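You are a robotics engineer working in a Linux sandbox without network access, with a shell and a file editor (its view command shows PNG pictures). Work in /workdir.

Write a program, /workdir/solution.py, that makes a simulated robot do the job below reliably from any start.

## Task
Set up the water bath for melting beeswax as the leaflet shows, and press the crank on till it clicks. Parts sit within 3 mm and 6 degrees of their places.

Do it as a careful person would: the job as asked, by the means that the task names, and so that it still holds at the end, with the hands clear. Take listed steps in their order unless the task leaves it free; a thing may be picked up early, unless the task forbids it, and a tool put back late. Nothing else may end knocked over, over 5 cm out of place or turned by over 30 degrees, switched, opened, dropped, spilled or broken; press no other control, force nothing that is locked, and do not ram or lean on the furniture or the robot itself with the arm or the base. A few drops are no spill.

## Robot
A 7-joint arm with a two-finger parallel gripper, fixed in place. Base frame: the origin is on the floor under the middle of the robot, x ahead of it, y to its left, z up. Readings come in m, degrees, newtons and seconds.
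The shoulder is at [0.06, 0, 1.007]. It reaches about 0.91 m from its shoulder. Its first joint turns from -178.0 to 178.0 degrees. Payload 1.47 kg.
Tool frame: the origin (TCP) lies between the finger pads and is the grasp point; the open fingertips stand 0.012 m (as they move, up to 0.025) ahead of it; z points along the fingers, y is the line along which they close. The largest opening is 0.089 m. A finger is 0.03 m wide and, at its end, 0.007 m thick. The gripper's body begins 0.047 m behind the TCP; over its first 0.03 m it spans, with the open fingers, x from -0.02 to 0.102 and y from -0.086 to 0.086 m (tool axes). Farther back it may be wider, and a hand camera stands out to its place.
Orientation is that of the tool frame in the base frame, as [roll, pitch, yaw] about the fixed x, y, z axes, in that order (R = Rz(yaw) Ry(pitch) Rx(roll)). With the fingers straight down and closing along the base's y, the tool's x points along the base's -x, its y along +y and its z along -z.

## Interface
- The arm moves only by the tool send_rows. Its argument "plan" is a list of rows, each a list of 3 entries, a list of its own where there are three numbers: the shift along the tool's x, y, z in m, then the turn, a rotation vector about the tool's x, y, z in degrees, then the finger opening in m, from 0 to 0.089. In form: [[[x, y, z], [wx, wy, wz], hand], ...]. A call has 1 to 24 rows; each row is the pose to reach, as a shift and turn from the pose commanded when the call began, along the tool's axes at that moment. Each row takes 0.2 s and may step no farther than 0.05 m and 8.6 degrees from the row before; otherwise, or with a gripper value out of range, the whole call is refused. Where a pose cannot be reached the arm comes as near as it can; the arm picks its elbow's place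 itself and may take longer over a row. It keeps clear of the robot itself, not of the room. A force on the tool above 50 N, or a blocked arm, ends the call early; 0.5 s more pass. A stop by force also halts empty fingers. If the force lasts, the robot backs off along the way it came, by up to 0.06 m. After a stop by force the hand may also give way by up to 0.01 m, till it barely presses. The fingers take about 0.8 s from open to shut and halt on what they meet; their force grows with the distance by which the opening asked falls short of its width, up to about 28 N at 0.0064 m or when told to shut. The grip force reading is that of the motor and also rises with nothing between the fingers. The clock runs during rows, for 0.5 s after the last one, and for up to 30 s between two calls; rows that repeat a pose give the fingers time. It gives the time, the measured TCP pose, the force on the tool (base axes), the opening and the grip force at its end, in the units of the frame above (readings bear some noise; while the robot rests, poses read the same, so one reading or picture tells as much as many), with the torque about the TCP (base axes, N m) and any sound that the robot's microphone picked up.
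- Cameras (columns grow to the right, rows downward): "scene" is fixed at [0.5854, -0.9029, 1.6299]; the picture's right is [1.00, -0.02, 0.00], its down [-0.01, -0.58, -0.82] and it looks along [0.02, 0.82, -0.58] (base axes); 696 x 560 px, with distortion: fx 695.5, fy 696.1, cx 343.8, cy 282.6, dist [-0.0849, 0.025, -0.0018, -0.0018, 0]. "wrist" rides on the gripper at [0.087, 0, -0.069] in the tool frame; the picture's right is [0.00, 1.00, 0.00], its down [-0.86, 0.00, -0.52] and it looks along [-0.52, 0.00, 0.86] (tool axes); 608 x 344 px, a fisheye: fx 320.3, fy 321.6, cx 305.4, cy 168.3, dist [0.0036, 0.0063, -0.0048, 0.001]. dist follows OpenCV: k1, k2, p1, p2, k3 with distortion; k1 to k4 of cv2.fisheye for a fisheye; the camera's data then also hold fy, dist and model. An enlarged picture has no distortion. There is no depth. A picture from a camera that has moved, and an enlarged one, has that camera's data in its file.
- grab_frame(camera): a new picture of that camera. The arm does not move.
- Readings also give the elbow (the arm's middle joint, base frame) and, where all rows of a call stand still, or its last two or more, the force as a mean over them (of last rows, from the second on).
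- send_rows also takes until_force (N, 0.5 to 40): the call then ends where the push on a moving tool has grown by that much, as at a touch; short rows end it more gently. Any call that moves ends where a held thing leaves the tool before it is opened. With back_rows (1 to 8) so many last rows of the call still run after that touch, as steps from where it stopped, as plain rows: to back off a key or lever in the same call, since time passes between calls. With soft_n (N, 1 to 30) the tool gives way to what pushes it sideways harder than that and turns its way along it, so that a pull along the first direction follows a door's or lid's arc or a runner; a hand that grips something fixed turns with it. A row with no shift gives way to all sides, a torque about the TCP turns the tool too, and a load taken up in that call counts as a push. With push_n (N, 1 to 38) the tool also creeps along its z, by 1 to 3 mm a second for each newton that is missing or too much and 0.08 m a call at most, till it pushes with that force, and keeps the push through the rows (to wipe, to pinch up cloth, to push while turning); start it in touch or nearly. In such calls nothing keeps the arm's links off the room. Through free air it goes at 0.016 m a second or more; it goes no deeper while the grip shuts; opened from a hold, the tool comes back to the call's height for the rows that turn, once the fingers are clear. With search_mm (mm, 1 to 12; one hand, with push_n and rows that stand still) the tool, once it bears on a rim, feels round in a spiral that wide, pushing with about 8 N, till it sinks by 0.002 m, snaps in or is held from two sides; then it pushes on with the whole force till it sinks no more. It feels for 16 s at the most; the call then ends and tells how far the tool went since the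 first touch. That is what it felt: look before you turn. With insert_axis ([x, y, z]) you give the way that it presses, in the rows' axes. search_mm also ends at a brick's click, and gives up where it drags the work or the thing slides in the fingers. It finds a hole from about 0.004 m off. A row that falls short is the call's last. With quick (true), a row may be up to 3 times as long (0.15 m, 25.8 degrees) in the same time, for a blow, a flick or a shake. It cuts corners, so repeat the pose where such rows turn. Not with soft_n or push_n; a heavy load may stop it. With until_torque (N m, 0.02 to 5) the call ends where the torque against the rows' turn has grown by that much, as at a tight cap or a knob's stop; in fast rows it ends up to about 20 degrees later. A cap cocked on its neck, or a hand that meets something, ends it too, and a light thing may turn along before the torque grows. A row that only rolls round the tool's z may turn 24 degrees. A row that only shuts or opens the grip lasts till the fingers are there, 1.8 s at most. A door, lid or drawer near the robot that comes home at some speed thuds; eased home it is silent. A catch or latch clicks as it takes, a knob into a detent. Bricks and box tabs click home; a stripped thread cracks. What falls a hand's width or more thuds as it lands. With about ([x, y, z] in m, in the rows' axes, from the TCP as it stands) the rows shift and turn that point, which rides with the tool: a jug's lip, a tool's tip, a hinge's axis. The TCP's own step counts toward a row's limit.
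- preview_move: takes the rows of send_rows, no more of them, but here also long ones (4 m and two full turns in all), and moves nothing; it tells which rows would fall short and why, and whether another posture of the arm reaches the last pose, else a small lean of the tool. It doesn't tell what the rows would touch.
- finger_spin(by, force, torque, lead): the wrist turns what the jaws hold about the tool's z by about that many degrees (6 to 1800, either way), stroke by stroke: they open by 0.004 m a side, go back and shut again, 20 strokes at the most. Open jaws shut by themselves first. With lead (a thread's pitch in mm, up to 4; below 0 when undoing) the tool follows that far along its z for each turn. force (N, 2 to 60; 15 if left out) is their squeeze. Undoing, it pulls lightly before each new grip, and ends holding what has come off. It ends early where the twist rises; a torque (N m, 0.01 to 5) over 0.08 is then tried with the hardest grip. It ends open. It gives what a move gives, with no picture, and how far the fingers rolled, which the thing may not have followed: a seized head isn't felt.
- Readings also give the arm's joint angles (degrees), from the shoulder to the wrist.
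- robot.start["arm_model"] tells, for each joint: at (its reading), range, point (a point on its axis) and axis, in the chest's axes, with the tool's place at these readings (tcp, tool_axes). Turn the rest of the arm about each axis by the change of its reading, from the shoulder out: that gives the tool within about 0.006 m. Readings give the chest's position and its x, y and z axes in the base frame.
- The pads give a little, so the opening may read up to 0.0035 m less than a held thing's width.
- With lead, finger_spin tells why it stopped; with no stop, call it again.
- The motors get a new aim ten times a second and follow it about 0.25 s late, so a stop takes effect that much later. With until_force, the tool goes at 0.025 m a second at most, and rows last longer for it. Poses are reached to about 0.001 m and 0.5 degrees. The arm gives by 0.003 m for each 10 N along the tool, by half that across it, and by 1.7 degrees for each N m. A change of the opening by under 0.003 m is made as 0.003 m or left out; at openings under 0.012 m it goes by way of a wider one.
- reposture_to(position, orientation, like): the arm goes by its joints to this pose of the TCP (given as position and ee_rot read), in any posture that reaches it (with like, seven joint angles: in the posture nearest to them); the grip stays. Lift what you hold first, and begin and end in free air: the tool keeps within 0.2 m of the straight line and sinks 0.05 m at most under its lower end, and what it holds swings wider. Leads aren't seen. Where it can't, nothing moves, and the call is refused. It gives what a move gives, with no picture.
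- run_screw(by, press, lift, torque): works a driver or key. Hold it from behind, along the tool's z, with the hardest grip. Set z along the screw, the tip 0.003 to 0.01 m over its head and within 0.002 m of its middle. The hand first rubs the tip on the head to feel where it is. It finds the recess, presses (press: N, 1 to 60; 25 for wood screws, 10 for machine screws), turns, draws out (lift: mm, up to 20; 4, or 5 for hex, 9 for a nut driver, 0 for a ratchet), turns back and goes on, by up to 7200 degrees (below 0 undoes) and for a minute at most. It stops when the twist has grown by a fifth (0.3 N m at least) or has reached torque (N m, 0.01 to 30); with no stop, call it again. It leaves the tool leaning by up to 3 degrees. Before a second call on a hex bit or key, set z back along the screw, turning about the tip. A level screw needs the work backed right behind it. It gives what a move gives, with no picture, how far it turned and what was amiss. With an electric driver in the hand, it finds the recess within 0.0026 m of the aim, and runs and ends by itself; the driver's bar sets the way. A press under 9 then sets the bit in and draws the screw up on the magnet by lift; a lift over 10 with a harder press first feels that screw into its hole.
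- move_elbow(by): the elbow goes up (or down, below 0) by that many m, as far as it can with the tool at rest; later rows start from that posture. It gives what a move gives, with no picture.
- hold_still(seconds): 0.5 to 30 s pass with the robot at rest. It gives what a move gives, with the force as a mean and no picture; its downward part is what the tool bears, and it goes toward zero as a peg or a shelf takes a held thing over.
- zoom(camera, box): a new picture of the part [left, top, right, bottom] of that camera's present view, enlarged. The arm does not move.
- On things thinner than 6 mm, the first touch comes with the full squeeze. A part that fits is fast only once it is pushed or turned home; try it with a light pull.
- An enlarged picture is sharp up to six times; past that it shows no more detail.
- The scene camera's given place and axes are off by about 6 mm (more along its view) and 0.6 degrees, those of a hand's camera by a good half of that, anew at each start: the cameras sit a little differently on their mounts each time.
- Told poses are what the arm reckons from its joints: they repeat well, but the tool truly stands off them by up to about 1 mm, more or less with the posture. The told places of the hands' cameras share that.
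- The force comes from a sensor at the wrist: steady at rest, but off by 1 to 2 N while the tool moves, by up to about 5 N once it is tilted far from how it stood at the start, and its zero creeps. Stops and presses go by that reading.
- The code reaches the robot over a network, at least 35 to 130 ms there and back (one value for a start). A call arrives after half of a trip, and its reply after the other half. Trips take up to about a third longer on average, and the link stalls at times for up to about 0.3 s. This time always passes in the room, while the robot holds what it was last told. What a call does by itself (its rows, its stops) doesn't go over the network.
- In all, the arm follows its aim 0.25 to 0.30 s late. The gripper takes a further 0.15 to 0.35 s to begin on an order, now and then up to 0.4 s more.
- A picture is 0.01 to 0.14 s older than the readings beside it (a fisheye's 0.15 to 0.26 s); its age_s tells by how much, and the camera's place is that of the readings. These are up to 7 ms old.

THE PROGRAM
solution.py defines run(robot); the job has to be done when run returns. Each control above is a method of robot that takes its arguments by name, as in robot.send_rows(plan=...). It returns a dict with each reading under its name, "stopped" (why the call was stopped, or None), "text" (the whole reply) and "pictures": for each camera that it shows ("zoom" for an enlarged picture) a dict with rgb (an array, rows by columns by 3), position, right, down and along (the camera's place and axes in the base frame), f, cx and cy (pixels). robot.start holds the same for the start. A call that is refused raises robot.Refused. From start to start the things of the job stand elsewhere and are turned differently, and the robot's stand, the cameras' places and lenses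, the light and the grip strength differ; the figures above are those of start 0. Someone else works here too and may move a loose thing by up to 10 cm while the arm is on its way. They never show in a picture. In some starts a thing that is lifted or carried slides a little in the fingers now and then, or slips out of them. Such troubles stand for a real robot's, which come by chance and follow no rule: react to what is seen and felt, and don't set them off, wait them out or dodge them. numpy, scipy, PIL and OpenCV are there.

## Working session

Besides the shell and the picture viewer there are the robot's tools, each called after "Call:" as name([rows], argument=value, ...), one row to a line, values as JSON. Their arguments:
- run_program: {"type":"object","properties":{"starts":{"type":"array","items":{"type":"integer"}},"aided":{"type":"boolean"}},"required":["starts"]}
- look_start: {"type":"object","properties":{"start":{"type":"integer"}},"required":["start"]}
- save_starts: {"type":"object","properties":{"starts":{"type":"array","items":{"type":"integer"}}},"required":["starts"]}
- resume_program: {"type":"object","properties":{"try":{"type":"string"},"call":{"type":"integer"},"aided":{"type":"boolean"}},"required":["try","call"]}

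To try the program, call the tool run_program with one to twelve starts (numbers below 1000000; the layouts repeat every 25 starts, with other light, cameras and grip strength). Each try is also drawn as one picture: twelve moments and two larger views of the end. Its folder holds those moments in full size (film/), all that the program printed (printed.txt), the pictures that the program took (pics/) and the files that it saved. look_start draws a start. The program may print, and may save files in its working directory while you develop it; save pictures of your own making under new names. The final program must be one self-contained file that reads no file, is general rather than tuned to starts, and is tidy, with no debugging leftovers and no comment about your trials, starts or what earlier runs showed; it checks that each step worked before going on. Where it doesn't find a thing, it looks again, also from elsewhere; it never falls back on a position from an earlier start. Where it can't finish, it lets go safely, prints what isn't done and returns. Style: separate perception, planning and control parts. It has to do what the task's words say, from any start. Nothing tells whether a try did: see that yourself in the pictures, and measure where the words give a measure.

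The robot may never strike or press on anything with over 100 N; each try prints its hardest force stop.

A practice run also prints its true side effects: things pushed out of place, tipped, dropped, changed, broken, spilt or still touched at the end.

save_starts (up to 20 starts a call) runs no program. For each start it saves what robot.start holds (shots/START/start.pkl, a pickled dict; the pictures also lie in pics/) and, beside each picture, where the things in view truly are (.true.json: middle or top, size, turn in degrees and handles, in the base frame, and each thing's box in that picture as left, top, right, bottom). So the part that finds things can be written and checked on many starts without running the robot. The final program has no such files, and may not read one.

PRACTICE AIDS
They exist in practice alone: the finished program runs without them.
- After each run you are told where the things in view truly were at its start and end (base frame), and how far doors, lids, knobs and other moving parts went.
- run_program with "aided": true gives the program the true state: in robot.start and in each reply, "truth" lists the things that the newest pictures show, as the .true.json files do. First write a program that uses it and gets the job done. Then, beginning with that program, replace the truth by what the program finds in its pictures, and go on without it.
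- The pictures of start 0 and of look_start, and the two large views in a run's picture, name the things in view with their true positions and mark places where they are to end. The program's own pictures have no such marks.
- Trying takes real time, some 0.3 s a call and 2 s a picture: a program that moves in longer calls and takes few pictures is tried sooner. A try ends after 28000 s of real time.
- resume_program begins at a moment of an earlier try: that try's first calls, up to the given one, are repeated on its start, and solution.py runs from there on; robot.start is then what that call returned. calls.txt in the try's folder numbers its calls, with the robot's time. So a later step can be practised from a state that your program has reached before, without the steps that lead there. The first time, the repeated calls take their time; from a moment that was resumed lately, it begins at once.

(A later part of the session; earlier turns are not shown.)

```bash
cd /workdir && cat src/h_grasp.py src/c_parts.py
```

```text
# ======================================================================
# Planning: how to take a part and how to put it down
# ======================================================================

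APPROACH = 0.05     # the hand comes in and leaves along its fingers by this much
LIFT = 0.025        # a part is lifted, and waits over its place, this far clear
LEAST_ROOM = 0.0012
MOST_LEAN = 78.0
AWKWARD = 6.0       # the cost from which on a transfer is worth avoiding


class Transfer(collections.namedtuple("Transfer", "pose hold grip rise goal cost")):
    """pose: the part as it lies; grip: the tool in the part's frame; rise: its lift; goal: where it goes."""

    @property
    def width(self):
        return self.hold.width * MM


# Poses that a part may go to, what speaks against each, and how deep it goes in there.
Target = collections.namedtuple("Target", "goals costs depth")


def opening_round(width):
    return min(OPEN, width + 0.012)


def opening_to_release(width):
    return min(OPEN, max(width + 0.008, 0.014))


@functools.lru_cache(maxsize=None)
def grips_of(hold, flips):
    """Tool poses in the part's frame that pinch it at the hold, and what speaks against each."""
    contact = np.linspace((hold.x, hold.y, hold.low), (hold.x, hold.y, hold.high), 21) * MM
    tip, grips, costs = fingertip(hold.width * MM), [], []
    for flip, lean in itertools.product(flips, np.arange(-150, 151, 7.5)):
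        turn = about(Z, hold.azimuth + 90 + flip) @ about(Y, 180 + lean)
        sides = (-10, -5, 0, 5, 10) if abs(lean) > 20 else (0,)
        for depth, side in itertools.product((1, 2.5, 4, 5.5, 7, 10, 14), sides):
            grip = frame(turn, contact[10] - turn @ (side * MM, 0, tip - depth * MM))
            across, _, along = carry(inverse(grip), contact).T
            bite = np.minimum(0.015 - np.abs(across), np.minimum(tip - along, along - tip + 0.038))
            length = (bite > 0.001).mean() * (hold.high - hold.low)
            if length > 6 and bite.max() > 0.003:
                grips.append(grip)
                costs.append(hold.cost + 1.5 * (1 - min(length, 18) / 18) + 1.5 * ramp(-bite.max(), -0.007, -0.003)
                             + 20 * abs(across[bite > 0.001].mean()))
    return np.array(grips), np.array(costs)


def lean_of(tools):
    return 180 - tilt(tools)


def lean_cost(tools):
    return np.where(lean_of(tools) < MOST_LEAN, 0.7 * (lean_of(tools) / 45) ** 2, np.inf)


class Planner:
    """Chooses grips that work both where a part lies and where it is to go; shuns those of plans that failed."""

    def __init__(self, kinematics, world):
        self.kinematics, self.world, self.router = kinematics, world, Router(kinematics, world)
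        self.failed = []

    def outward(self, points):
        return unit((points - self.kinematics.shoulder) * [1, 1, 0])

    def seat_target(self, name):
        """A part's place in the bath. The thermometer needs its socket within reach and the crank out of its way."""
        goals = self.world.goals(name)
        costs = np.zeros(len(goals))
        if name == "cover":
            costs = 6 * ramp(goals[:, :3, 0] @ self.outward(goals[0, :3, 3]), -0.1, 0.6)
        if name == "crank":
            costs = np.array([{0: 1.5, 180: 0.5}.get(turn, 0.0) for turn in SEATS[name].turns])
        return Target(goals, costs, SEATS[name].depth * MM)

    def parking_target(self, name, down):
        """Free poses on the board, turned every way, for a part that rests with the given direction down."""
        shape, board = SHAPES[name], self.world["board"]
        spots = carry(board.pose, np.array(grid_of(range(-280, 281, 28), range(-120, 121, 24), 10)) * MM)
        obstacles, skin = self.world.standing([name, "board"]), shape.skin(max(0.004, shape.radius / 8))
        reach = np.linalg.norm((spots - self.kinematics.shoulder)[:, :2], axis=1)
        goals, costs = [], []
        for yaw in range(0, 360, 30):
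            poses = resting(shape, about(Z, yaw) @ rest_turns(name, [down], 360)[0], spots)
            rim = (board.shape.high[:2] - np.abs(carry(inverse(board.pose) @ poses, skin)[..., :2])).min((1, 2))
            room = clearance(poses, np.c_[skin, np.zeros(len(skin))], obstacles, -np.inf, 0.09)
            cost = np.where(np.minimum(rim, room) > 0.012,
                            3 * np.abs(reach - 0.57) + 15 * (0.09 - room) + ramp(-rim, -0.05, -0.01), np.inf)
            best = distinct(shape, poses, 1 / (1 + cost), 2, 0.08)
            goals.extend(poses[best])
            costs.extend(cost[best])
        return Target(np.reshape(goals, (-1, 4, 4)), np.array(costs), 0.0)

    def resting_target(self, name, pose):
        """Free poses on the board for a part that rests in one of its usual ways or, failing that, as in that pose."""
        targets = [self.parking_target(name, down) for down in RESTS[name] + [-pose[2, :3]]]
        goals = np.concatenate([target.goals for target in targets])
        costs = np.concatenate([target.costs + 3 * (target is targets[-1]) for target in targets])
        if not SYMMETRY[name]:
            return Target(np.concatenate([spun(goal, range(0, 360, 30)) for goal in goals]), np.repeat(costs, 12), 0.0)
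        return Target(goals, costs, 0.0)

    def next_move(self, name):
        """The transfer that takes a part to its place or, where that is better, to a stopover; and which it is."""
        body, target = self.world[name], self.seat_target(name)
        direct = self.transfer(body, target)
        if direct is not None and direct.cost < AWKWARD:
            return direct, True
        detour = self.stopover(body, target, direct.cost + 1.5 if direct else np.inf)
        return detour or direct, detour is None

    def way_out(self, body):
        """A transfer that takes a part away before the growing bath hems it in; None where there is no need."""
        with self.world.built_up_to(body.name):
            if self.transfer(body, self.seat_target(body.name), limit=AWKWARD):
                return None
            target = self.resting_target(body.name, body.pose)
            later = self.transfer(body, target)
        return self.transfer(body, target, limit=min(later.cost - 1.5, AWKWARD) if later else AWKWARD)

    def crank_turn(self, degrees):
        """A grip on the crank's hub and the tool's path that turn it by that much, or by a part of it; or None."""
        crank = self.world["crank"]
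        for share in (1.0, 0.5, 0.25):
            arc = spun(levelled(crank.pose), np.linspace(0, share * degrees, 25))
            plan = self.transfer(crank, Target(arc[-1:], 0.0, 0.0), HUB_HOLDS, limit=AWKWARD - 2 * share)
            if plan is not None and self.router.arm_is_clear(arc @ plan.grip).all():
                rolls = self.kinematics.solve(arc @ plan.grip)[0][:, 6]
                if np.abs(np.diff(rolls)).max() < 1:
                    return plan
        return None

    def crank_press(self):
        """The pose at which the shut fingertips touch the top of the crank's hub, or None."""
        crank = self.world["crank"]
        turns = np.array([about(Z, azimuth) @ about(Y, 180 + lean)
                          for azimuth in range(0, 360, 30) for lean in range(-40, 41, 10)])
        corners = finger_shape(0.0).corners @ np.swapaxes(turns, 1, 2)
        lowest = corners[..., 2:] < corners[..., 2:].min(1, keepdims=True) + 1e-4
        tools = frames(turns, carry(crank.pose, HUB_TOP * Z) - (corners * lowest).sum(1) / lowest.sum(1))
        costs = self._costs(shifted(tools, 0.005 * Z), LIFT, [(0.0, ())])
        return tools[costs.argmin()] if np.isfinite(costs.min()) else None

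    def stopover(self, body, target, limit=np.inf):
        """A transfer to a place on the board from which the part can go on to the target, or None."""
        best = None
        for down in RESTS[body.name]:
            parking = self.parking_target(body.name, down)
            if self.transfer(body, parking, limit=limit) is None:
                continue
            for goal, cost in zip(parking.goals, parking.costs):
                with self.world.supposing(body.moved(goal)) as parked:
                    onward = self.transfer(parked, target, limit=limit - cost - 1)
                first = onward and self.transfer(body, Target(goal[None], cost + onward.cost, 0.0), limit=limit)
                if first:
                    best, limit = first, first.cost - 0.3
        return best

    def transfer(self, body, target, holds=None, limit=np.inf):
        """The best way, costing less than the limit, to move the body to the target; or None."""
        name, is_round, best = body.name, not SYMMETRY[body.name], None
        poses = spun(body.pose, heading(body.pose[2, :2]) + np.arange(0, 360, 15)) if is_round else body.pose[None]
        rise = self._rise(body)
        for hold in (holds or HOLDS[name]) if len(target.goals) else ():
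            (grips, costs), width = grips_of(hold, (0,) if is_round else (0, 180)), hold.width * MM
            for plan in self.failed:
                costs = costs + (plan.hold is hold) * ramp((grips[:, :3, :3] * plan.grip[:3, :3]).sum((1, 2)), 2.9, 3.0)
            least = (costs + lean_cost(poses @ grips[:, None]).min(1)
                     + (lean_cost(target.goals @ grips[:, None]) + target.costs).min(1))
            order = np.argsort(least)
            for batch in np.array_split(order, len(order) * max(len(poses), 8) // 600 + 1):
                batch = batch[least[batch] < limit]
                picks = costs[batch, None] + self._costs(poses @ grips[batch, None], rise,
                                                         [(opening_round(width), ()), (width, [name])])
                useful = picks.min(1, initial=np.inf) < limit
                batch, picks = batch[useful], picks[useful]
                places = target.costs + self._place_costs(name, target.goals @ grips[batch, None], width, target.depth)
                for _ in range(12 * bool(len(batch))):
                    index = (picks.min(1) + places.min(1)).argmin()
                    pick, place = picks[index].argmin(), places[index].argmin()
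                    plan = Transfer(poses[pick], hold, grips[batch[index]], rise, target.goals[place],
                                    picks[index, pick] + places[index, place])
                    if plan.cost >= limit:
                        break
                    if not self.can_take(name, plan):
                        picks[index, pick] = np.inf
                    elif not self.can_leave(name, plan.goal @ plan.grip, width, target.depth):
                        places[index, place] = np.inf
                    else:
                        best, limit = plan, plan.cost - 0.05
        return best

    def adapted(self, name, plan, change):
        """The plan after a change of the part's pose, or None. Where room is short, a slight turn isn't followed."""
        poses, hold = [change @ plan.pose], plan.hold
        if pose_gap(poses[0], plan.pose)[1] < 5:
            contact = carry(plan.pose, np.array([hold.x, hold.y, (hold.low + hold.high) / 2]) * MM)
            poses += [shifted(plan.pose, carry(change, contact) - contact + lift * Z) for lift in (0.0, 0.001)]
        plans = (plan._replace(pose=pose) for pose in poses)
        return next((plan for plan in plans if self.can_take(name, plan, 0.0)), None)

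    def best_goal(self, load, width, target):
        """The best of the target's goals for a part that is in the hand already, or None."""
        tools = target.goals @ inverse(load.pose)
        costs = target.costs + self._place_costs(load.name, tools, width, target.depth)
        for index in np.argsort(costs)[:np.isfinite(costs).sum()]:
            if self.can_leave(load.name, tools[index], width, target.depth):
                return target.goals[index]
        return None

    def _rise(self, body):
        """How far a part has to be lifted to come clear of what it sits in."""
        heights = np.arange(LIFT, 0.13, 0.01)
        bath = [self.world[name] for name in self.world.installed if name != body.name]
        room = clearance(shifted(np.tile(body.pose, (len(heights), 1, 1)), heights[:, None] * Z),
                         body.shape.probe, bath, -np.inf)
        return heights[np.argmax(room >= min(0.012, room.max()))]

    def _place_costs(self, name, tools, width, depth):
        return self._costs(tools, depth + LIFT, [(opening_to_release(width), [name]), (width, [name])])

    def _costs(self, tools, rise, hands):
        """What speaks against each of an array of tool poses: lean, strain and lack of room for the given hands."""
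        flat = tools.reshape(-1, 4, 4)
        costs, room = lean_cost(flat), np.full(len(flat), np.inf)
        for poses in (shifted(flat, rise * Z), backed(flat, APPROACH), flat):
            live = np.flatnonzero(np.isfinite(costs))
            if len(live):
                costs[live] += 0.4 * self.kinematics.strain(poses[live])
        for opening, without in hands:
            live = np.flatnonzero(np.isfinite(costs) & (room > LEAST_ROOM))
            for batch in np.array_split(live, len(live) // 500 + 1) if len(live) else ():
                probe = hand_probe(round(opening, 3), 0.009)
                room[batch] = np.minimum(room[batch], self.router.room(flat[batch], probe, without))
        costs += np.where(room > LEAST_ROOM, 2.0 * ramp(-room, -0.005, -LEAST_ROOM) ** 2, np.inf)
        return costs.reshape(tools.shape[:-2])

    def _is_free(self, start, end, opening, without, room):
        path = np.concatenate([[start], straight_path(start, end, 0.01)])
        return (self.router.room(path, probe_for(opening), without).min() > room - 0.0005
                and self.router.arm_is_clear(path[[0, -1]]).all())

    def can_take(self, name, plan, room=LEAST_ROOM):
        tool = plan.pose @ plan.grip
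        return (self._is_free(backed(tool, APPROACH), tool, opening_round(plan.width), (), room)
                and self._is_free(tool, shifted(tool, plan.rise * Z), plan.width, [name], room))

    def can_leave(self, name, tool, width, depth, room=LEAST_ROOM):
        """Whether the hand can lower a part to that pose, let go of it and draw back."""
        return (self._is_free(shifted(tool, (depth + LIFT) * Z), tool, width, [name], room)
                and self._is_free(tool, backed(tool, APPROACH), opening_to_release(width), [name], room))
def ring_of(radius, z, count=8, x=0.0):
    return [(x + radius * np.cos(a), radius * np.sin(a), z) for a in np.arange(count) * 2 * np.pi / count]


def grid_of(xs, ys, z):
    return [(x, y, z) for x in xs for y in ys]


def board_shape():
    corners = [(i * (330 - inset), j * (160 - inset), z) for i in (1, -1) for j in (1, -1)
               for inset, z in ((0.2, 0), (0.2, 8.5), (2.5, 10))]
    return Shape([hull(corners)], [rectangle(329.8, 159.8, 8.5, spacing=10.0)])


def leaflet_shape():
    sheet = [(210, 0, 3), (210, 146, 261), (-210, 146, 261), (-210, 0, 3)]
    return Shape([hull(sheet + [(210, 193, 0), (-210, 193, 0)])], [loop(sheet, spacing=10.0)])


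def stand_shape():
    solids = [block((-87.7, 87.7), (-57.7, 57.7), (0, 5.8)), turned([(23.5, 6), (23.5, 11)], bore=bore(20)),
              block((-87, 87), (-57, 57), (41, 45), block((-72, 72), (-42, 42), (0, 99))),
              block((-85, 85), (-55, 55), (45, 55), block((-80, 80), (-50, 50), (0, 99)))]
    solids += [block((i * 77, i * 87), (j * 47, j * 57), (6, 41)) for i in (1, -1) for j in (1, -1)]
    edges = [rectangle(87.7, 57.7, 5.7, 0.6), rectangle(87, 57, 45, 0.6), rectangle(87, 57, 41.2, 0.5),
             rectangle(72, 42, 45, 0.5), rectangle(72, 42, 41.2, 0.5), rectangle(85, 55, 54.8),
             rectangle(82, 52, 54.8, 0.5), circle(23.5, 11, 0.7), circle(20, 11, 0.7)]
    return Shape(solids, edges, spots={"dark": grid_of((-60, -30, 30, 60), (-25, 25), 6)})


def tealight_shape():
    return Shape([turned([(19, 0), (19, 16)])], [circle(18.25, 16), circle(19, 0.5, 0.5)],
                 [flank([(19, 1), (19, 15)], 0.7)], {"yellow": ring_of(10, 16), "plain": ring_of(10, 0)},
                 facing={"yellow": Z, "plain": -Z})


def pan_shape():
    walls = block((-78, 78), (-48, 48), (0, 55), block((-75, 75), (-45, 45), (3, 99)))
    edges = [rectangle(78, 48, 55), rectangle(75, 45, 55), rectangle(78, 48, 0.2, 0.3), uprights(78, 48, 0, 55, 0.6)]
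    edges += [line((-35, y, 7), (35, y, 7), 0.3, 4.0) for y in (-20, -14, -3, 3, 14, 20)]
    trivet = block((-35, 35), (-20, 20), (0, 7))
    return Shape([walls, trivet], edges, spots={"plain": grid_of((-50, 0, 50), (-25, 25), 50)})


SOCKET_X = 57


def cover_shape():
    knob = [(-57 + i * x, j * y, z) for i in (1, -1) for j in (1, -1)
            for x, y, z in ((11.5, 4.5, 11), (14, 4.5, 13.5), (11.5, 7, 13.5),
                            (14, 4.5, 28.5), (11.5, 7, 28.5), (11.5, 4.5, 31))]
    solids = [block((-81, 81), (-51, 51), (6, 11), bore(28)), block((-74, 74), (-44, 44), (0, 6), bore(28)),
              hull(knob), turned([(9, 11), (9, 23)], SOCKET_X, bore(2.6, SOCKET_X))]
    edges = [rectangle(81, 51, 10.9), rectangle(81, 51, 6.1, 0.4), circle(30, 11), circle(28, 8.7),
             circle(9.1, 23, 1, SOCKET_X), circle(5.5, 23, 1, SOCKET_X)]
    edges += [rectangle(12.6, 6.3, 30.2, 0.7, -57, 2.0), rectangle(13, 6.2, 12, 0.7, -57, 2.0)]
    edges += [line((x, y, 14), (x, y, 28), 0.5) for x in (-69.8, -44.2) for y in (6.4, -6.4)]
    spots = {"red": grid_of((-65, -25, 25, 65), (-40, 40), 11), "dark": grid_of((-57, -65, -49), (0,), 26)}
    return Shape(solids, edges, spots=spots)


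def beaker_shape():
    edges = [circle(27, 85), circle(24, 85, 0.6), circle(27, 0.6, 0.4), circle(24, 4.5, 0.4)]
    edges += [circle(27.1, z, 0.5) for z in (25, 45, 65)]
    return Shape([turned([(27, 0), (27, 85)], bore=turned([(24, 4), (24, 99)]))], edges,
                 [flank([(27, 2), (27, 83)])], {"plain": [(0, 0, z) for z in (10, 25, 40)]}, clear=True)


def paddle_shape():
    shaft = [(4, 0), (4, 109), (2.5, 112)]
    blade = np.vstack([line((5, y, 45), (19, y, 45)) for y in (2, -2)]
                      + [line((22, y, 4), (22, y, 42), 0.7) for y in (2, -2)])
    edges = [np.c_[blade[:, :3] @ about(Z, a).T, blade[:, 3:6] @ about(Z, a).T, blade[:, 6]] for a in (0, 90, 180, 270)]
    solids = [turned(shaft), block((-22, 22), (-2, 2), (0, 45)), block((-2, 2), (-22, 22), (0, 45))]
    return Shape(solids, edges + [circle(2.5, 112)], [flank([(3.9, 46), (3.9, 109), (2.5, 112)])],
                 {"blue": [(0, 0, z) for z in (15, 30, 45, 70, 95)]})


def lid_shape():
    solids = [turned([(28.5, 6), (28.5, 16)], bore=bore(4.6)), turned([(21, 0), (23, 6)], bore=bore(4.6))]
    return Shape(solids, [circle(28.5, 16), circle(4.6, 16), circle(28.5, 5.9, 0.5)],
                 [flank([(28.5, 6), (28.5, 16)], 0.6)], {"white": ring_of(16, 16)})


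HUB_TOP = 0.0198


def crank_shape():
    hub, handle = [(11, 0), (11, 18), (9.5, 19.8)], [(5, 5), (7.5, 13), (7.5, 26), (4.9, 29)]
    solids = [turned(hub, bore=turned([(4.3, -9), (4.3, 15)])), block((8, 45.8), (-5.8, 5.8), (0.2, 4.8)),
              turned(handle, 40)]
    edges = [circle(11, 0), circle(9.5, 19.8, 0.5), circle(11, 18), circle(4.9, 29, 1, 40), circle(7.5, 26, 0.3, 40)]
    edges += [line((11, y, z), (45, y, z)) for y in (5.7, -5.7) for z in (0.3, 4.7)]
    edges += [line((45.7, -5, z), (45.7, 5, z)) for z in (0.3, 4.7)]
    return Shape(solids, edges, [flank(hub), flank(handle, 1, 40)],
                 {"dark": ring_of(4, 10, 4), "wood": [(40, 0, 16), (40, 0, 22)]})


def thermometer_shape():
    stem, neck, dial = [(0.6, 0), (2, 4), (2, 47.5)], [(5, 47.5), (5, 54)], [(16, 54), (17.5, 55.8), (17.5, 66)]
    edges = [circle(17.5, 66), circle(16.1, 66), circle(17.5, 55.8, 0.7), circle(5, 47.5, 0.4)]
    return Shape([turned(stem), turned(neck), turned(dial)], edges, [flank(stem, 0.6), flank(neck, 0.6), flank(dial)],
                 {"plain": ring_of(8, 61, 4)})


def holder_shape():
    foot, post = [(30, 0), (30, 2.8), (29, 4)], [(8, 4), (8, 55)]
    return Shape([turned(foot), turned(post, bore=bore(2.6))],
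                 [circle(30, 2.7, 0.5), circle(29, 4), circle(8, 55), circle(4.9, 55)], [flank(post)],
                 {"plain": ring_of(20, 4)})


SHAPES = {"board": board_shape(), "leaflet": leaflet_shape(), "stand": stand_shape(), "tealight": tealight_shape(),
          "pan": pan_shape(), "cover": cover_shape(), "beaker": beaker_shape(), "paddle": paddle_shape(),
          "lid": lid_shape(), "crank": crank_shape(), "thermometer": thermometer_shape(), "holder": holder_shape()}

FENCE_SHAPE = Shape([block((-450, 450), (-220, 220), (0, 130))], clear=True)

# After how many degrees about its own z a thing looks the same again; 0 for round ones.
SYMMETRY = {"board": 180, "leaflet": 360, "stand": 180, "tealight": 0, "pan": 180, "cover": 360, "beaker": 0,
            "paddle": 90, "lid": 0, "crank": 360, "thermometer": 0, "holder": 0}

# Where a part belongs: on which thing, where on it, at which turns (None for any), how deep it goes
# in and how far it may be set off that place to centre the bath on the stand (all mm and degrees).
Seat = collections.namedtuple("Seat", "parent x z turns depth play")
SEATS = {"tealight": Seat("stand", 0, 6.5, None, 4.5, 0),
         "pan": Seat("stand", 0, 45.5, (0, 180), 9.5, 0),
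         "cover": Seat("pan", 0, 49.5, (0, 180), 6.0, 0.4),
         "beaker": Seat("cover", 0, -41.6, None, 52.6, 0.5),
         "paddle": Seat("beaker", 0, 4.9, (0, 90, 180, 270), 80.1, 0.9),
         "lid": Seat("beaker", 0, 79.2, None, 37.7, 0.4),
         "crank": Seat("paddle", 0, 100.3, (0, 90, 180, 270), 11.7, 0),
         "thermometer": Seat("cover", SOCKET_X, -22.8, None, 45.8, 0.5)}

# Where the pads may pinch a part: along an upright line at (x, y) from low to high, closing along
# the azimuth on that width (mm and degrees), and what speaks against it.
Hold = collections.namedtuple("Hold", "x y low high azimuth width cost")
HUB_HOLDS = [Hold(0, 0, 2, 18, azimuth, 22, abs(azimuth - 90) / 200) for azimuth in range(45, 136, 15)]
HOLDS = {"tealight": [Hold(0, 0, 3, 16, 90, 38, 0)],
         "pan": [Hold(x, y, 28, 55, 90, 3, abs(x) / 80) for x in (0, -25, 25) for y in (46.5, -46.5)]
                + [Hold(x, 0, 28, 55, 0, 3, 0.8) for x in (76.5, -76.5)],
         "cover": [Hold(-57, 0, 13, 30, 0, 28, 0), Hold(-57, 0, 13, 30, 90, 14, 0.2)]
                  + [Hold(SOCKET_X, 0, 12, 23, azimuth, 18, 1.0 + abs(azimuth) / 60) for azimuth in range(-60, 91, 30)],
         "beaker": [Hold(0, 0, 60, 85, 90, 54, 0)],
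         "paddle": [Hold(0, 0, 86, 109, azimuth, 8, 0) for azimuth in range(0, 180, 15)],
         "lid": [Hold(0, 0, 6, 16, 90, 57, 0)],
         "crank": HUB_HOLDS + [Hold(18.25, 0, 9, 23, azimuth, 58.5, 0.8) for azimuth in (0, -6, 6)]
                  + [Hold(0, 0, 6, 18, azimuth, 22, 0.8) for azimuth in (0, -15, 15)],
         "thermometer": [Hold(0, 0, 56, 66, 90, 35, 0), Hold(0, 0, 18, 45, 90, 4, 1.0)]}

OPEN = 0.089
LINK_RADIUS, LINK_SHADOW = 0.062, 0.085
WRIST_CAMERA = frame(about(Y, -31.1) @ about(Z, 90), (0.087, 0.0, -0.069))


def fingertip(opening):
    """How far the fingertips stand ahead of the TCP; the fingers swing on links 55 mm long."""
    return np.sqrt(0.055 ** 2 - (opening / 2 - 0.009) ** 2) - 0.03


@functools.lru_cache(maxsize=None)
def finger_shape(opening):
    half, tip = opening / 2 / MM, fingertip(opening) / MM
    solids = []
    for side in (1, -1):
        outline = [(x, side * (half + y), tip + z) for y in (0.2, 7)
                   for x, z in ((16, -39), (16, -3), (13, 0), (-13, 0), (-16, -3), (-16, -39))]
        solids += [hull(outline), block((-10, 10), (side * (half + 7), side * (half + 14)), (tip - 45, tip - 16))]
    return Shape(solids)


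CAMERA_SHAPE = Shape([block((66, 104), (-14, 14), (-92, -52)),
                      hull([(x, y, z + dz) for x, z in ((30, -124), (75, -92)) for y in (6, -6) for dz in (7, -7)])])


@functools.lru_cache(maxsize=None)
def palm_shape(opening):
    """The hand behind the fingers: links, body and the box on its back."""
    half, tip = opening / 2 / MM, fingertip(opening) / MM
    solids = [hull([(i * x, j * 52, z) for x, z in ((20, -47), (38, -145)) for i in (1, -1) for j in (1, -1)]),
              block((-58, -30), (-15, 15), (-125, -85)), turned([(48, -200), (48, -145)])]
    for side in (1, -1):
        inner = [(half + 4, tip - 42), (half + 12, tip - 39), (half + 18, tip - 46), (26, -80), (14, -76)]
        outer = [(half + 12, tip - 42), (half + 32, tip - 57), (min(half + 53, 87), tip - 72),
                 (min(half + 53, 87), -86), (45, -95), (half + 8, tip - 52)]
        for outline, width in ((inner, 16), (outer, 10)):
            solids.append(hull([(x, side * y, z) for y, z in outline for x in (width, -width)]))
    return Shape(solids)


@functools.lru_cache(maxsize=None)
def hand_shape(opening):
    """The whole hand, with those edges of the fingers that the wrist camera sees against the background."""
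    half, tip = opening / 2 / MM, fingertip(opening) / MM
    edges = []
    for side in (1, -1):
        pad = side * (half + 0.2)
        edges += [line((-14.5, pad, tip - 33), (-14.5, pad, tip - 5), 1.0, 1.0),
                  line((-11, pad, tip - 0.85), (9, pad, tip - 0.85), 1.0, 1.0),
                  line((14.5, side * (half + 2.5), tip - 0.5), (14.5, side * (half + 6), tip - 0.5), 1.0, 0.3),
                  line((16, side * (half + 7.05), tip - 14), (16, side * (half + 7.05), tip - 4), 1.0, 0.7)]
    return Shape(finger_shape(opening).solids + palm_shape(opening).solids, edges)
```

```bash
cd /workdir && cat src/f_world.py src/j_observe.py
```

```text
# ======================================================================
# Perception: what stands where
# ======================================================================

BOARD_THICKNESS = 0.01
FIXTURES = ["board", "leaflet"]
SEATED = (0.0028, 5.0)  # how far (m, degrees) a part may be off its place
PLAY = 0.004            # how far pan and cover can shift on the stand

# The directions of a thing that usually point down while it lies on the board, where that isn't its foot.
RESTS = collections.defaultdict(lambda: [-Z], crank=[(0.09, 1, 0), (0.09, -1, 0), -Z], thermometer=[X, (1, 0, -0.3)])

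# Turned so, a thing shows nearly the same edges.
LOOK_ALIKES = {"cover": frame(about(Z, 180)), "beaker": frame(about(X, 180), 0.085 * Z)}

# The least share of a thing's contours that has to lie on edges of the pictures.
LEAST_AGREEMENT = collections.defaultdict(lambda: 0.48, beaker=0.3, holder=0.4, pan=0.45, tealight=0.42)
HINT = 0.1      # a fit that is no farther from it than this, either way, calls for a closer look

# How a held part may be off in the tool's axes: as it was gripped, and after a slide between the pads.
GRIP_DOUBT = np.r_[0.0012, 0.0005, 0.001, np.radians([1.0, 2.0, 1.5])]
SLIDE_DOUBT = np.r_[0.005, 0.001, 0.005, np.radians([2.0, 8.0, 3.0])]


def rest_turns(name, downs, degrees):
    """Orientations of a thing that rests in one of the given ways, turned about the vertical in steps."""
    turns = []
    for down in unit(downs):
        tip = about(X, 180) if down[2] > 0.999 else turn_onto(down, -Z)
        period = SYMMETRY[name] if abs(down[2]) > 0.999 else 360
        turns += [about(Z, yaw) @ tip for yaw in np.arange(0, max(period, 1), degrees)]
    return turns


def all_downs(name, degrees):
    """Directions all round a thing, about so far apart, of which no two are alike."""
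    downs = []
    for slope in np.linspace(0, 180, int(180 / degrees) + 1):
        count = max(1, round(SYMMETRY[name] * np.sin(np.radians(slope)) / degrees))
        downs += [about(Z, SYMMETRY[name] * index / count) @ about(Y, slope) @ Z for index in range(count)]
    return downs


def align_camera(camera, bodies, views, spread):
    """Corrects a camera's mount so that its views show known bodies where they are."""
    seen = [body.moved(body.pose, body.held) for body in bodies]
    hunt(seen, views, [], spread, rounds=3)
    view = views[0]
    error = inverse(view.told) @ bodies[0].placed(view.tool) @ inverse(seen[0].placed(view.tool)) @ view.pose
    camera.error = np.r_[error[:3, 3], rotation_vector(error[:3, :3])]


def by_camera(views):
    """The wrist camera's views and the scene camera's."""
    return [[view for view in views if view.camera.name == name] for name in ("wrist", "scene")]


def alike(name, pose, like):
    """Of the poses in which a thing looks the same, the one that is turned least from another."""
    if not SYMMETRY[name]:
        return unspun(pose, like)
    return min(spun(pose, np.arange(0, 360, SYMMETRY[name])), key=lambda turned_pose: pose_gap(turned_pose, like)[1])


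class World:
    """The things on the table as far as they have been found, and which of them make up the bath so far."""

    def __init__(self):
        self.bodies, self.table, self.installed = {}, TABLE_HEIGHT, ["stand"]

    def __getitem__(self, name):
        return self.bodies[name]

    def add(self, body):
        self.bodies[body.name] = body

    def standing(self, without=()):
        return [body for body in self.bodies.values() if not body.held and body.name not in without]

    def others(self, name):
        return [body for body in self.bodies.values() if body.name != name]

    @contextlib.contextmanager
    def supposing(self, body):
        """For a while, takes the body as being there."""
        before = self.bodies.get(body.name)
        self.add(body)
        try:
            yield body
        finally:
            del self.bodies[body.name]
            if before is not None:
                self.add(before)

    def fenced(self):
        """For a while, takes as full all the room over the board that things not yet found may fill."""
        return self.supposing(Body("fence", FENCE_SHAPE, self["board"].pose))

    @contextlib.contextmanager
    def built_up_to(self, name):
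        """For a while, takes all the parts that come before the named one as being in their places."""
        with contextlib.ExitStack() as stack:
            for earlier in list(SEATS)[:list(SEATS).index(name)]:
                if earlier not in self.installed:
                    stack.enter_context(self.supposing(Body(earlier, SHAPES[earlier], self.goals(earlier)[0])))
            yield

    @property
    def load(self):
        return next((body for body in self.bodies.values() if body.held), None)

    @property
    def landmark(self):
        """The topmost large part of the bath, by which the whole of it is tracked."""
        return [name for name in ("stand", "pan", "cover") if name in self.installed][-1]

    def update(self, body):
        """Takes over a thing's new pose; the bath goes along with its landmark, the stand only beyond the play."""
        if body.name == self.landmark:
            old = self[body.name].pose
            change = levelled(alike(body.name, body.pose, old)) @ inverse(levelled(old))
            in_play = np.linalg.norm(self.towards_axis(body.pose[:3, 3], np.inf)) < PLAY
            for name in self.installed[1:] if in_play else self.installed:
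                self[name].pose = change @ self[name].pose
        self.add(body)

    def seat(self, name):
        """Where a part belongs; the paddle lines up with the cover, and the crank with the paddle."""
        seat, parent = SEATS[name], self[SEATS[name].parent].pose
        lined_up = alike(seat.parent, parent, self["cover"].pose) if seat.parent in ("beaker", "paddle") else parent
        on_axis, origin = carry(parent, np.array([(0, 0, seat.z), (seat.x, 0, seat.z)]) * MM)
        return frame(levelled(lined_up)[:3, :3], origin + self.towards_axis(on_axis, seat.play * MM))

    def towards_axis(self, point, most):
        """The level shift that takes a point to the stand's axis, or at most so far that way."""
        shift = (self["stand"].pose[:3, 3] - point) * [1, 1, 0]
        return unit(shift) * min(np.linalg.norm(shift), most)

    def goals(self, name):
        return spun(self.seat(name), SEATS[name].turns or range(0, 360, 15))

    def nearest_goal(self, name, pose):
        if not SYMMETRY[name]:
            return unspun(self.seat(name), pose)
        return min(self.goals(name), key=lambda goal: pose_gap(goal, pose)[1])

    def misfit(self, name):
        """By how much (m, degrees) a part is off its place."""
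        body = self[name]
        goal = body.moved(self.nearest_goal(name, body.pose))
        return float(np.linalg.norm(body.centre - goal.centre)), pose_gap(body.pose, goal.pose)[1]

    def is_seated(self, name, slack=0.0):
        """Whether a part sits at its place; the crank may stand a little high, and turned any way."""
        if name == "crank":
            offset = (self[name].pose - self.seat(name))[:3, 3]
            return np.linalg.norm(offset[:2]) < 0.004 and abs(offset[2]) < 0.009 and tilt(self[name].pose) < 10
        distance, angle = self.misfit(name)
        return distance < SEATED[0] + slack and angle < SEATED[1]

    def ground(self, points):
        """The points dropped onto the board or the table."""
        local = carry(inverse(self["board"].pose), points)
        on_board = (np.abs(local[:, :2]) < self["board"].shape.high[:2]).all(1)
        return np.c_[points[:, :2], self.table + BOARD_THICKNESS * on_board]

    def stands_level(self, body):
        return not body.held and tilt(body.pose) < 5 and abs(body.pose[2, 3] - self.table - BOARD_THICKNESS) < 0.003

    def places(self, step, near=None, radius=0.0):
        """A grid of places on and round the board, or near a point."""
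        if near is None:
            grid = np.stack(np.meshgrid(np.arange(-0.44, 0.44, step), np.arange(-0.22, 0.2, step), [0.0]), -1)
            return self.ground(carry(self["board"].pose, grid.reshape(-1, 3)))
        grid = np.stack(np.meshgrid(*[np.arange(-radius, radius, step)] * 2, [0.0]), -1).reshape(-1, 3)
        return self.ground(near + grid[np.linalg.norm(grid, axis=1) < radius])

    def gap(self, body):
        """The distance from a body to whatever is nearest; below zero where they overlap."""
        return clearance(body.pose[None], body.shape.probe, self.standing([body.name]), self.table)[0]

    def spread(self, body, shift):
        """The doubt about a standing body's pose, given that about its place."""
        turn = np.degrees(shift / body.shape.radius)
        if self.stands_level(body) or body.name in ("pan", "cover") and body.name in self.installed:
            return doubt(shift, 0.1, turn, 0.0004)
        return doubt(shift, turn, lift=0.7 * shift)

    def fit(self, body, views, spread):
        """A copy of the body drawn onto the pictures' edges from within the spread, and its agreement."""
        fitted, scene = body.moved(body.pose, body.held), self.others(body.name)
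        hunt([fitted], views, scene, spread)
        share = settle(fitted, views, scene, spread)
        return fitted.moved(alike(body.name, fitted.pose, body.pose), body.held), share

    def track(self, name, views):
        """Looks for a thing close to where it is thought to be; returns whether it is there.

        As the arm may hide more from the scene camera than it seems to, a good wrist view also counts by itself."""
        body = self[name]
        spreads = ([GRIP_DOUBT, SLIDE_DOUBT, 2 * SLIDE_DOUBT] if body.held
                   else [self.spread(body, 0.0012), self.spread(body, 0.005)])
        fits = [self.fit(body, views, spread) for spread in spreads]
        fitted, share = fits[np.argmax([share - 0.04 * index for index, (_, share) in enumerate(fits)])]
        if self.is_credible(fitted, share):
            self.update(self.steadied(fitted, body.pose, views) if body.held else fitted)
            return True
        close_ups = [view for view in by_camera(views)[0] if share_in_sight(body, view, self.others(name)) > 0.25]
        return 0 < len(close_ups) < len(views) and self.track(name, close_ups)

    def steadied(self, load, before, views):
        """A held part's fit without its shift along the wrist camera's line of sight, which one view tells poorly.

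        The shift stays if the scene camera bears it out, or if the part has plainly slid."""
        centre = carry(before, load.shape.centre)
        sight, shift = unit(centre - WRIST_CAMERA[:3, 3]), load.centre - centre
        steady = load.moved(shifted(load.pose, -(shift @ sight) * sight), held=True)
        shares = [agreement(body, by_camera(views)[1], self.others(load.name)) for body in (load, steady)]
        return load if shares[0] > shares[1] + 0.05 or np.linalg.norm(np.cross(shift, sight)) > 0.0015 else steady

    def track_spin(self, name, views):
        """Takes over a thing's turn about its own axis where the views clearly show one."""
        fits = [self.fit(self[name], views, doubt(0.001, 0.5, spin, 0.0004)) for spin in (1, 10, 25)]
        fitted, share = fits[np.argmax([share - 0.03 * index for index, (_, share) in enumerate(fits)])]
        if self.is_credible(fitted, share):
            self.update(fitted)

    def is_credible(self, body, share):
        """Whether a fit agrees well enough with the pictures and, if the thing is loose, rests on something."""
        is_loose = not body.held and body.name not in self.installed
        return share > LEAST_AGREEMENT[body.name] and not (is_loose and abs(self.gap(body)) > 0.0045)

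    def margin(self, body, views):
        """By how much the views agree with a body better than they have to."""
        return agreement(body, views, self.others(body.name)) - LEAST_AGREEMENT[body.name]

    def seems_moved(self, name, views):
        """Whether the views show a thing's place without the thing."""
        body, scene = self[name], self.others(name)
        views = [view for view in views if share_in_sight(body, view, scene) > 0.5]
        if not views:
            return False
        return settle(body.moved(body.pose), views, scene, self.spread(body, 0.001)) < LEAST_AGREEMENT[name]

    def match_load(self, names, views):
        """Fits the held part and the named things together, so that they are right as against each other."""
        free = [(self.load, GRIP_DOUBT)] + [(self[name], self.spread(self[name], 0.0007)) for name in names]
        before = [body.pose for body, _ in free]
        adjust(free, [], views, list(self.bodies.values()), [], FINE_BLURS)
        for (body, _), pose in zip(free, before):
            body.pose = alike(body.name, body.pose, pose)
        self.add(self.steadied(self.load, before[0], views))

    def guesses(self, name, places, degrees):
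        """Sets of poses that a thing may be in: at rest as usual, on its way into its seat, and heaped on anything."""
        shape, middle = SHAPES[name], self["board"].centre
        yield Relief(middle, self.ground, []).lay(shape, rest_turns(name, RESTS[name], degrees), places)
        if name in SEATS and SEATS[name].parent in set(self.installed) & set(self.bodies):
            heights = np.arange(0, SEATS[name].depth + 6, 4)
            shifts = [spot for z in heights for spot in grid_of((-4, 0, 4), (-4, 0, 4), z)]
            seats = spun(self.seat(name), np.arange(0, max(SYMMETRY[name], 1), degrees))
            yield np.concatenate([shifted(seats, shift) for shift in np.array(shifts) * MM])
        if name in SEATS:
            turns = rest_turns(name, all_downs(name, max(degrees, 12)), max(degrees, 12))
            relief = Relief(middle, self.ground, self.standing([name, "board"]))
            yield relief.lay(shape, turns, places, 0.002 + 0.08 * shape.radius)

    def candidates(self, name, views, near=None, radius=0.0, thorough=False):
        """Fits of a thing that isn't in the hand, with their agreement, the likeliest first; some may be mere hints.

        Unusual poses are tried only by a thorough search, and only till one fits beyond doubt."""
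        shape, surveys = SHAPES[name], [Survey(view, self.others(name)) for view in views]
        step = float(np.clip(shape.radius / 6, 0.005, 0.009))
        degrees, found = min(15.0, np.degrees(1.3 * step / shape.radius)), []
        for index, poses in enumerate(self.guesses(name, self.places(step, near, radius), degrees)):
            lean = 7.0 if shape.radius < 0.05 else 5.0 if index else 1.0
            for pose in scan(shape, poses, surveys, step, doubt(0.5 * step, lean, 0.5 * degrees, 0.003)):
                for guess in [pose, pose @ LOOK_ALIKES[name]] if name in LOOK_ALIKES else [pose]:
                    body, share = self.fit(Body(name, shape, guess), views, doubt(0.0015, 0.5 * lean, 0.15 * degrees))
                    share -= 0.06 * (min(angle_between(down, -body.pose[2, :3]) for down in RESTS[name]) > 20)
< truncated lines 281-309 >
...sting(body.shape, levelled(body.pose)[:3, :3], np.array(top))[0]

    def calibrate(self, eyes, views):
        """Works out both cameras' true mounts from views of the fingers and the board."""
        board = self["board"]
        wrist, scene = by_camera(views)
        align_camera(eyes.wrist, [hand_body(wrist[0].opening)], wrist, doubt(0.004, 0.02))
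        hunt([board], wrist, [], doubt(0.012, 0.02, 1.0, 0.005), rounds=3)
        align_camera(eyes.scene, [board], scene, doubt(0.012, 0.4, 1.0, 0.008))
        self.refine(eyes, views, ["board"], [0.002, 0.0015, 0.001, 0.001])
        self.level_board(board.centre[2] + BOARD_THICKNESS / 2)
        eyes.wrist.beige, eyes.scene.beige = board_colour(board, wrist), board_colour(board, scene)

    def recalibrate(self, eyes, views):
        """Works the mounts out anew from the things found, which tell more than the flat board does."""
        (wrist, scene), things = by_camera(views), self.standing(FIXTURES)
        for body in things:
            self.add(self.fit(body, wrist, doubt(0.0015, 1.0))[0])
        self.refine(eyes, wrist, [body.name for body in things], FINE_BLURS)
        for view in scene:
            view.slip = np.zeros(6)
        align_camera(eyes.scene, self.standing(["leaflet"]), scene, doubt(0.004, 0.6))
        self.refine(eyes, views, [body.name for body in things], (0.0015,) + FINE_BLURS)
        if "stand" in self.bodies:
            self.level_board(self["stand"].pose[2, 3])

    def refine(self, eyes, views, names, blurs):
        """Adjusts the cameras of the views and the named things together."""
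        free = [(self[name], doubt(0.005, 0.1 if name == "board" else 2, 1)) for name in names]
        hand = hand_body(next(view.opening for view in views if view.camera is eyes.wrist))
        adjust(free, [hand], views, self.standing(), list({view.camera: None for view in views}), blurs)

    def level_board(self, top):
        """Lays the board flat with its top at that height; the leaflet stands behind it."""
        board = self["board"]
        self.table = top - BOARD_THICKNESS
        board.pose = levelled(frame(board.pose[:3, :3], [*board.centre[:2], self.table]))
        self.add(Body("leaflet", SHAPES["leaflet"], board.pose @ frame(origin=0.1945 * Y)))
class Pilot:
    """Takes the hand, and what it holds, through free air."""

    def __init__(self, arm, router, world):
        self.arm, self.router, self.world = arm, router, world

    @property
    def probe(self):
        load = self.world.load
        return probe_for(self.arm.width if load else self.arm.opening, load)

    @property
    def height(self):
        """How high over the table the lowest point of the hand and its load is."""
        return carry(self.arm.tool, self.probe[:, :3])[:, 2].min() - self.world.table

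    def travel(self, goal):
        self.square_up()
        path = self.router.route(self.arm.tool, goal, self.probe)
        if path is None:
            self.rise(HIGH_UP)
            path = self.router.route(self.arm.tool, goal, self.probe)
        if path is None and self.height > OVER_LOOSE_THINGS:
            self.go_home(self.bearing(goal[:3, 3]))
            path = self.router.route(self.arm.tool, goal, self.probe)
        if path is None:
            raise Trouble("there is no free way for the hand")
        for leg in self._legs(path):
            if not self.arm.follow(leg):
                raise Trouble(f"the arm stopped on its way ({self.arm.reading['stopped'] or 'out of reach'})")
            self._tuck_elbow()

    def _legs(self, path):
        """The path in pieces, short ones where the upper arm stands so steep that the elbow tends to wander."""
        is_steep = self.router.kinematics.solve(path[1:])[0][:, 1] < np.radians(STEEP)
        marks = np.cumsum(is_steep * step_lengths(path, 0.1, 90.0)).astype(int)
        return np.split(path[1:], np.flatnonzero(np.diff(marks[:-3])) + 1)

    def _tuck_elbow(self):
        """Brings an elbow that has wandered sideways, where the room isn't known, back over the arm."""
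        arm, kinematics = self.arm, self.router.kinematics
        if arm.elbow_swing > 22:
            arm.raise_elbow()
        if arm.elbow_swing > 22 and self.world.load is None and self.height > OVER_LOOSE_THINGS - 0.02:
            angles, reached = kinematics.solve(arm.aim[None])
            sweep = kinematics.forward(np.linspace(arm.angles, angles[0], 12))[0]
            stray = np.linalg.norm((sweep - arm.aim)[:, :3, 3], axis=1).max()
            if reached[0] and stray < 0.03 and self.router.room(sweep, self.probe).min() > 0.015:
                with contextlib.suppress(Trouble):
                    arm.reposture(arm.aim, angles[0])

    def square_up(self):
        """Brings the arm back to the posture that the plans assume."""
        self._tuck_elbow()
        if self.arm.elbow_swing > 60:
            self.rise(HIGH_UP)
            self.go_home(self.bearing(self.arm.tool[:3, 3]))

    def bearing(self, point):
        return heading(point - self.router.kinematics.shoulder)

    def rise(self, height):
        """Lifts the hand till all of it is that high over the table, as far as reach and room allow."""
        tool, router, probe = self.arm.tool, self.router, self.probe
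        lift, best = height - self.height, []
        for pull in (0.0, 0.5, 1.0) if lift > 0.005 else ():
            inward = unit((router.kinematics.shoulder - tool[:3, 3]) * [1, 1, 0])
            path = straight_path(tool, shifted(tool, lift * (Z + pull * inward)), 0.01)
            free = router.room(path, probe) > min(router.room(tool[None], probe)[0], 0.01) - 0.001
            best = max(best, path[np.logical_and.accumulate(free & router.kinematics.solve(path)[1])], key=len)
        if len(best):
            self.arm.follow(best, 0.025)

    def go_home(self, swing):
        """Raises the hand in front of the shoulder, with the elbow up, facing that way (degrees)."""
        kinematics = self.router.kinematics
        home = frame(about(Z, swing) @ about(Y, 180) @ about(Z, 180),
                     kinematics.shoulder * [1, 1, 0] + about(Z, swing) @ (0.42, 0, TABLE_HEIGHT + 0.36))
        self.arm.reposture(home, kinematics.solve(home[None])[0][0])


class Observer:
    """Takes the cameras to the things and keeps the world up to date."""

    # Where the wrist camera surveys the board: x and y on it, the slant of the look and the roll of the hand.
    STATIONS = [(0.26, -0.1, (0.3, 0.1), -40), (0.25, 0.07, (-0.1, 0.3), 20), (0.0, 0.06, (0.25, 0.25), 70),
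                (0.0, -0.11, (-0.3, 0.0), 0), (-0.23, -0.1, (0.1, -0.1), -70), (-0.23, 0.07, (-0.25, 0.25), -10)]
    OTHER_STATIONS = [(x, y, (-across, along), -roll) for x, y, (across, along), roll in STATIONS]
    OTHER_STATIONS += [(0.38, -0.06, (0.2, 0.0), 30), (-0.38, -0.06, (-0.2, 0.0), -30)]
    LARGE, SMALL = ["stand", "cover", "tealight", "lid"], ["pan", "paddle", "crank", "holder", "beaker", "thermometer"]

    def __init__(self, arm, eyes, pilot, world):
        self.arm, self.eyes, self.pilot, self.world = arm, eyes, pilot, world

    def survey(self):
        """Finds the board, calibrates the cameras and finds all things on the board."""
        world, eyes = self.world, self.eyes
        world.add(self._board())
        world.level_board(TABLE_HEIGHT + BOARD_THICKNESS)
        self.pilot.go_home(self.pilot.bearing(world["board"].centre))
        views = self._tour(self.STATIONS)
        views.append(eyes.look(eyes.wrist, self.arm.tool[:3, 3], 0.06))
        world.calibrate(eyes, views)
        self._collect(self.LARGE, views, world.find)
        world.recalibrate(eyes, views)
        self._collect(self.LARGE + self.SMALL, views, world.find)
        world.recalibrate(eyes, views)
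        if not world.bodies.keys() >= {*self.LARGE, *self.SMALL}:
            self._collect(self.LARGE + self.SMALL, views + self._tour(self.OTHER_STATIONS), self._seek)
        for body in world.standing():
            world.set_down(body)

    def _board(self):
        for swing in (None, 0, 50, -50):
            if swing is not None:
                self.pilot.go_home(swing)
                self.arm.rest()
            for camera in (self.eyes.scene, self.eyes.wrist):
                board = find_board(self.eyes.look(camera))
                if board is not None:
                    return board
        raise Trouble("the board isn't to be seen")

    def _collect(self, names, views, find):
        for name in names:
            body = None if name in self.world.bodies else find(name, views)
            if body is not None:
                self.world.add(body)

    def _seek(self, name, views, near=None, radius=0.0):
        """A thorough search of the views for a thing; where they leave a doubt, a closer look decides.

        From the scene camera's one direction a wrong pose may fit well, so the wrist camera has to bear it out."""
        world, checked = self.world, []
        for body, share in world.candidates(name, views, near, radius, thorough=True):
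            if share > LEAST_AGREEMENT[name] + HINT and world.margin(body, by_camera(views)[0]) > 0:
                return body
            if len(checked) < 3 and all(np.linalg.norm(body.centre - spot) > 0.03 for spot in checked):
                checked.append(body.centre)
                close_ups = self._look_from_sides(body.centre, body.shape.radius + 0.05, (-70, 70))
                found = world.find(name, close_ups, body.centre, 0.04, thorough=True)
                if found is not None and world.margin(found, by_camera(close_ups)[0]) > -HINT:
                    return found
        return None

    def _tour(self, stations):
        """Wrist views from the stations, and of the scene camera's tiles those that the arm blocks least."""
        board, views, tiles = self.world["board"].pose, [], {}
        for x, y, slant, roll in stations:
            views += self._look_from(carry(board, (x, y, 0.02)), 0.19, 0.34, board[:3, :3] @ (*slant, -1), roll)
            for index, centre in enumerate(self._tile_centres()):
                blocked = self.eyes.share_blocked(centre, 0.16)
                if index not in tiles or blocked < tiles[index][0] - 0.05:
                    tiles[index] = blocked, self.eyes.look(self.eyes.scene, centre, 0.23)
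        return views + [view for _, view in tiles.values() if view is not None]

    def _look_from(self, target, radius, distance, look, roll):
        """The wrist camera's view of the target about along `look`, as a list that is empty if it can't get there."""
        self.pilot.rise(OVER_LOOSE_THINGS)
        with self.world.fenced():
            tool = self.pilot.router.viewpoint(target, distance, look, roll)
            if tool is None:
                return []
            self.arm.opening = OPEN
            self.pilot.travel(tool)
        self.arm.rest()
        return list(filter(None, [self.eyes.look(self.eyes.wrist, target, radius)]))

    def _look_from_sides(self, target, radius, azimuths):
        outward, views = unit((target - self.pilot.router.kinematics.shoulder) * [1, 1, 0]), []
        for azimuth in azimuths:
            views += self._look_from(target, radius, 0.3, 0.45 * about(Z, azimuth) @ outward - Z, -0.5 * azimuth)
            views += filter(None, [self.eyes.look(self.eyes.scene, target, max(radius, 0.11))])
        return views

    def _tile_centres(self):
        return carry(self.world["board"].pose, [(x, -0.01, 0.03) for x in (-0.24, 0.0, 0.24)])

    def tiles(self):
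        return list(filter(None, [self.eyes.look(self.eyes.scene, centre, 0.23) for centre in self._tile_centres()]))

    def glance(self, centre, radius):
        """Both cameras' views of a place, from where the hand is."""
        self.arm.rest()
        return list(filter(None, [self.eyes.look(self.eyes.wrist, centre, radius),
                                  self.eyes.look(self.eyes.scene, centre, max(radius, 0.11))]))

    def sidestep(self, tool):
        """The shift from a tool pose that lets the wrist camera see past the load to the bath; zero if not needed."""
        bath, router = self.world[self.world.landmark], self.pilot.router
        shifts = np.array([(0, 0, 0), *ring_of(45, 20)]) * MM
        tools = frames(tool[:3, :3], tool[:3, 3] + shifts)
        shares = np.array([self.eyes.share_foreseen(bath, pose, self.world.others(bath.name)) for pose in tools])
        free = router.arm_is_clear(tools) & (router.room(tools, self.pilot.probe) > 0.01)
        gains = (shares - shares[0] - 0.1) * free * (shares[0] < 0.22)
        return shifts[gains.argmax()] * (gains.max() > 0)

    def confirm(self, name):
        """Whether a thing is where it is thought to be; brings its pose up to date."""
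        body = self.world[name]
        centre = carry(body.placed(self.arm.tool), body.shape.centre)
        return self.world.track(name, self.glance(centre, body.shape.radius + 0.025))

    def check_table(self):
        """Finds again whatever has been moved."""
        world, views = self.world, self.tiles()
        if world.seems_moved(world.landmark, views):
            self.search_bath()
        for body in world.standing([*FIXTURES, *world.installed]):
            if world.seems_moved(body.name, views):
                self.search(body.name)

    def search(self, name):
        """Looks for a thing: round its last place, from more and more sides, and then all over the board."""
        world = self.world
        old, body = world.bodies.pop(name, None), None
        self.arm.rest(1.5)
        if old is not None:
            body = self._seek(name, self._look_from_sides(old.centre, 0.16, (-70, 70)), old.centre, 0.15)
        for stations in (self.STATIONS, self.OTHER_STATIONS):
            body = body or self._seek(name, self._tour(stations))
        if body is None:
            raise Trouble(f"the {name} isn't to be seen")
        world.set_down(body)
        world.add(body)

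    def search_bath(self):
        """Finds the stand again, with all that is in it; a hand that is full stays where it is."""
        world, near = self.world, self.world["stand"].centre
        views = self.glance(near, 0.22) if world.load else self._look_from_sides(near, 0.22, (-70, 70))
        if not (world.track(world.landmark, views) or world.find_bath(views)):
            raise Trouble("the stand isn't to be seen")

    def inspect_bath(self):
        """Those of the bath's outer parts that a look from two sides doesn't show at their places.

        The parts that they sit on are hidden by now, so their places are known less well."""
        world = self.world
        views = self._look_from_sides(world[world.landmark].centre + 0.03 * Z, 0.12, (-70, 70))
        return [name for name in ("cover", "lid", "crank", "thermometer")
                if not (world.track(name, views) and world.is_seated(name, slack=0.002))]
```

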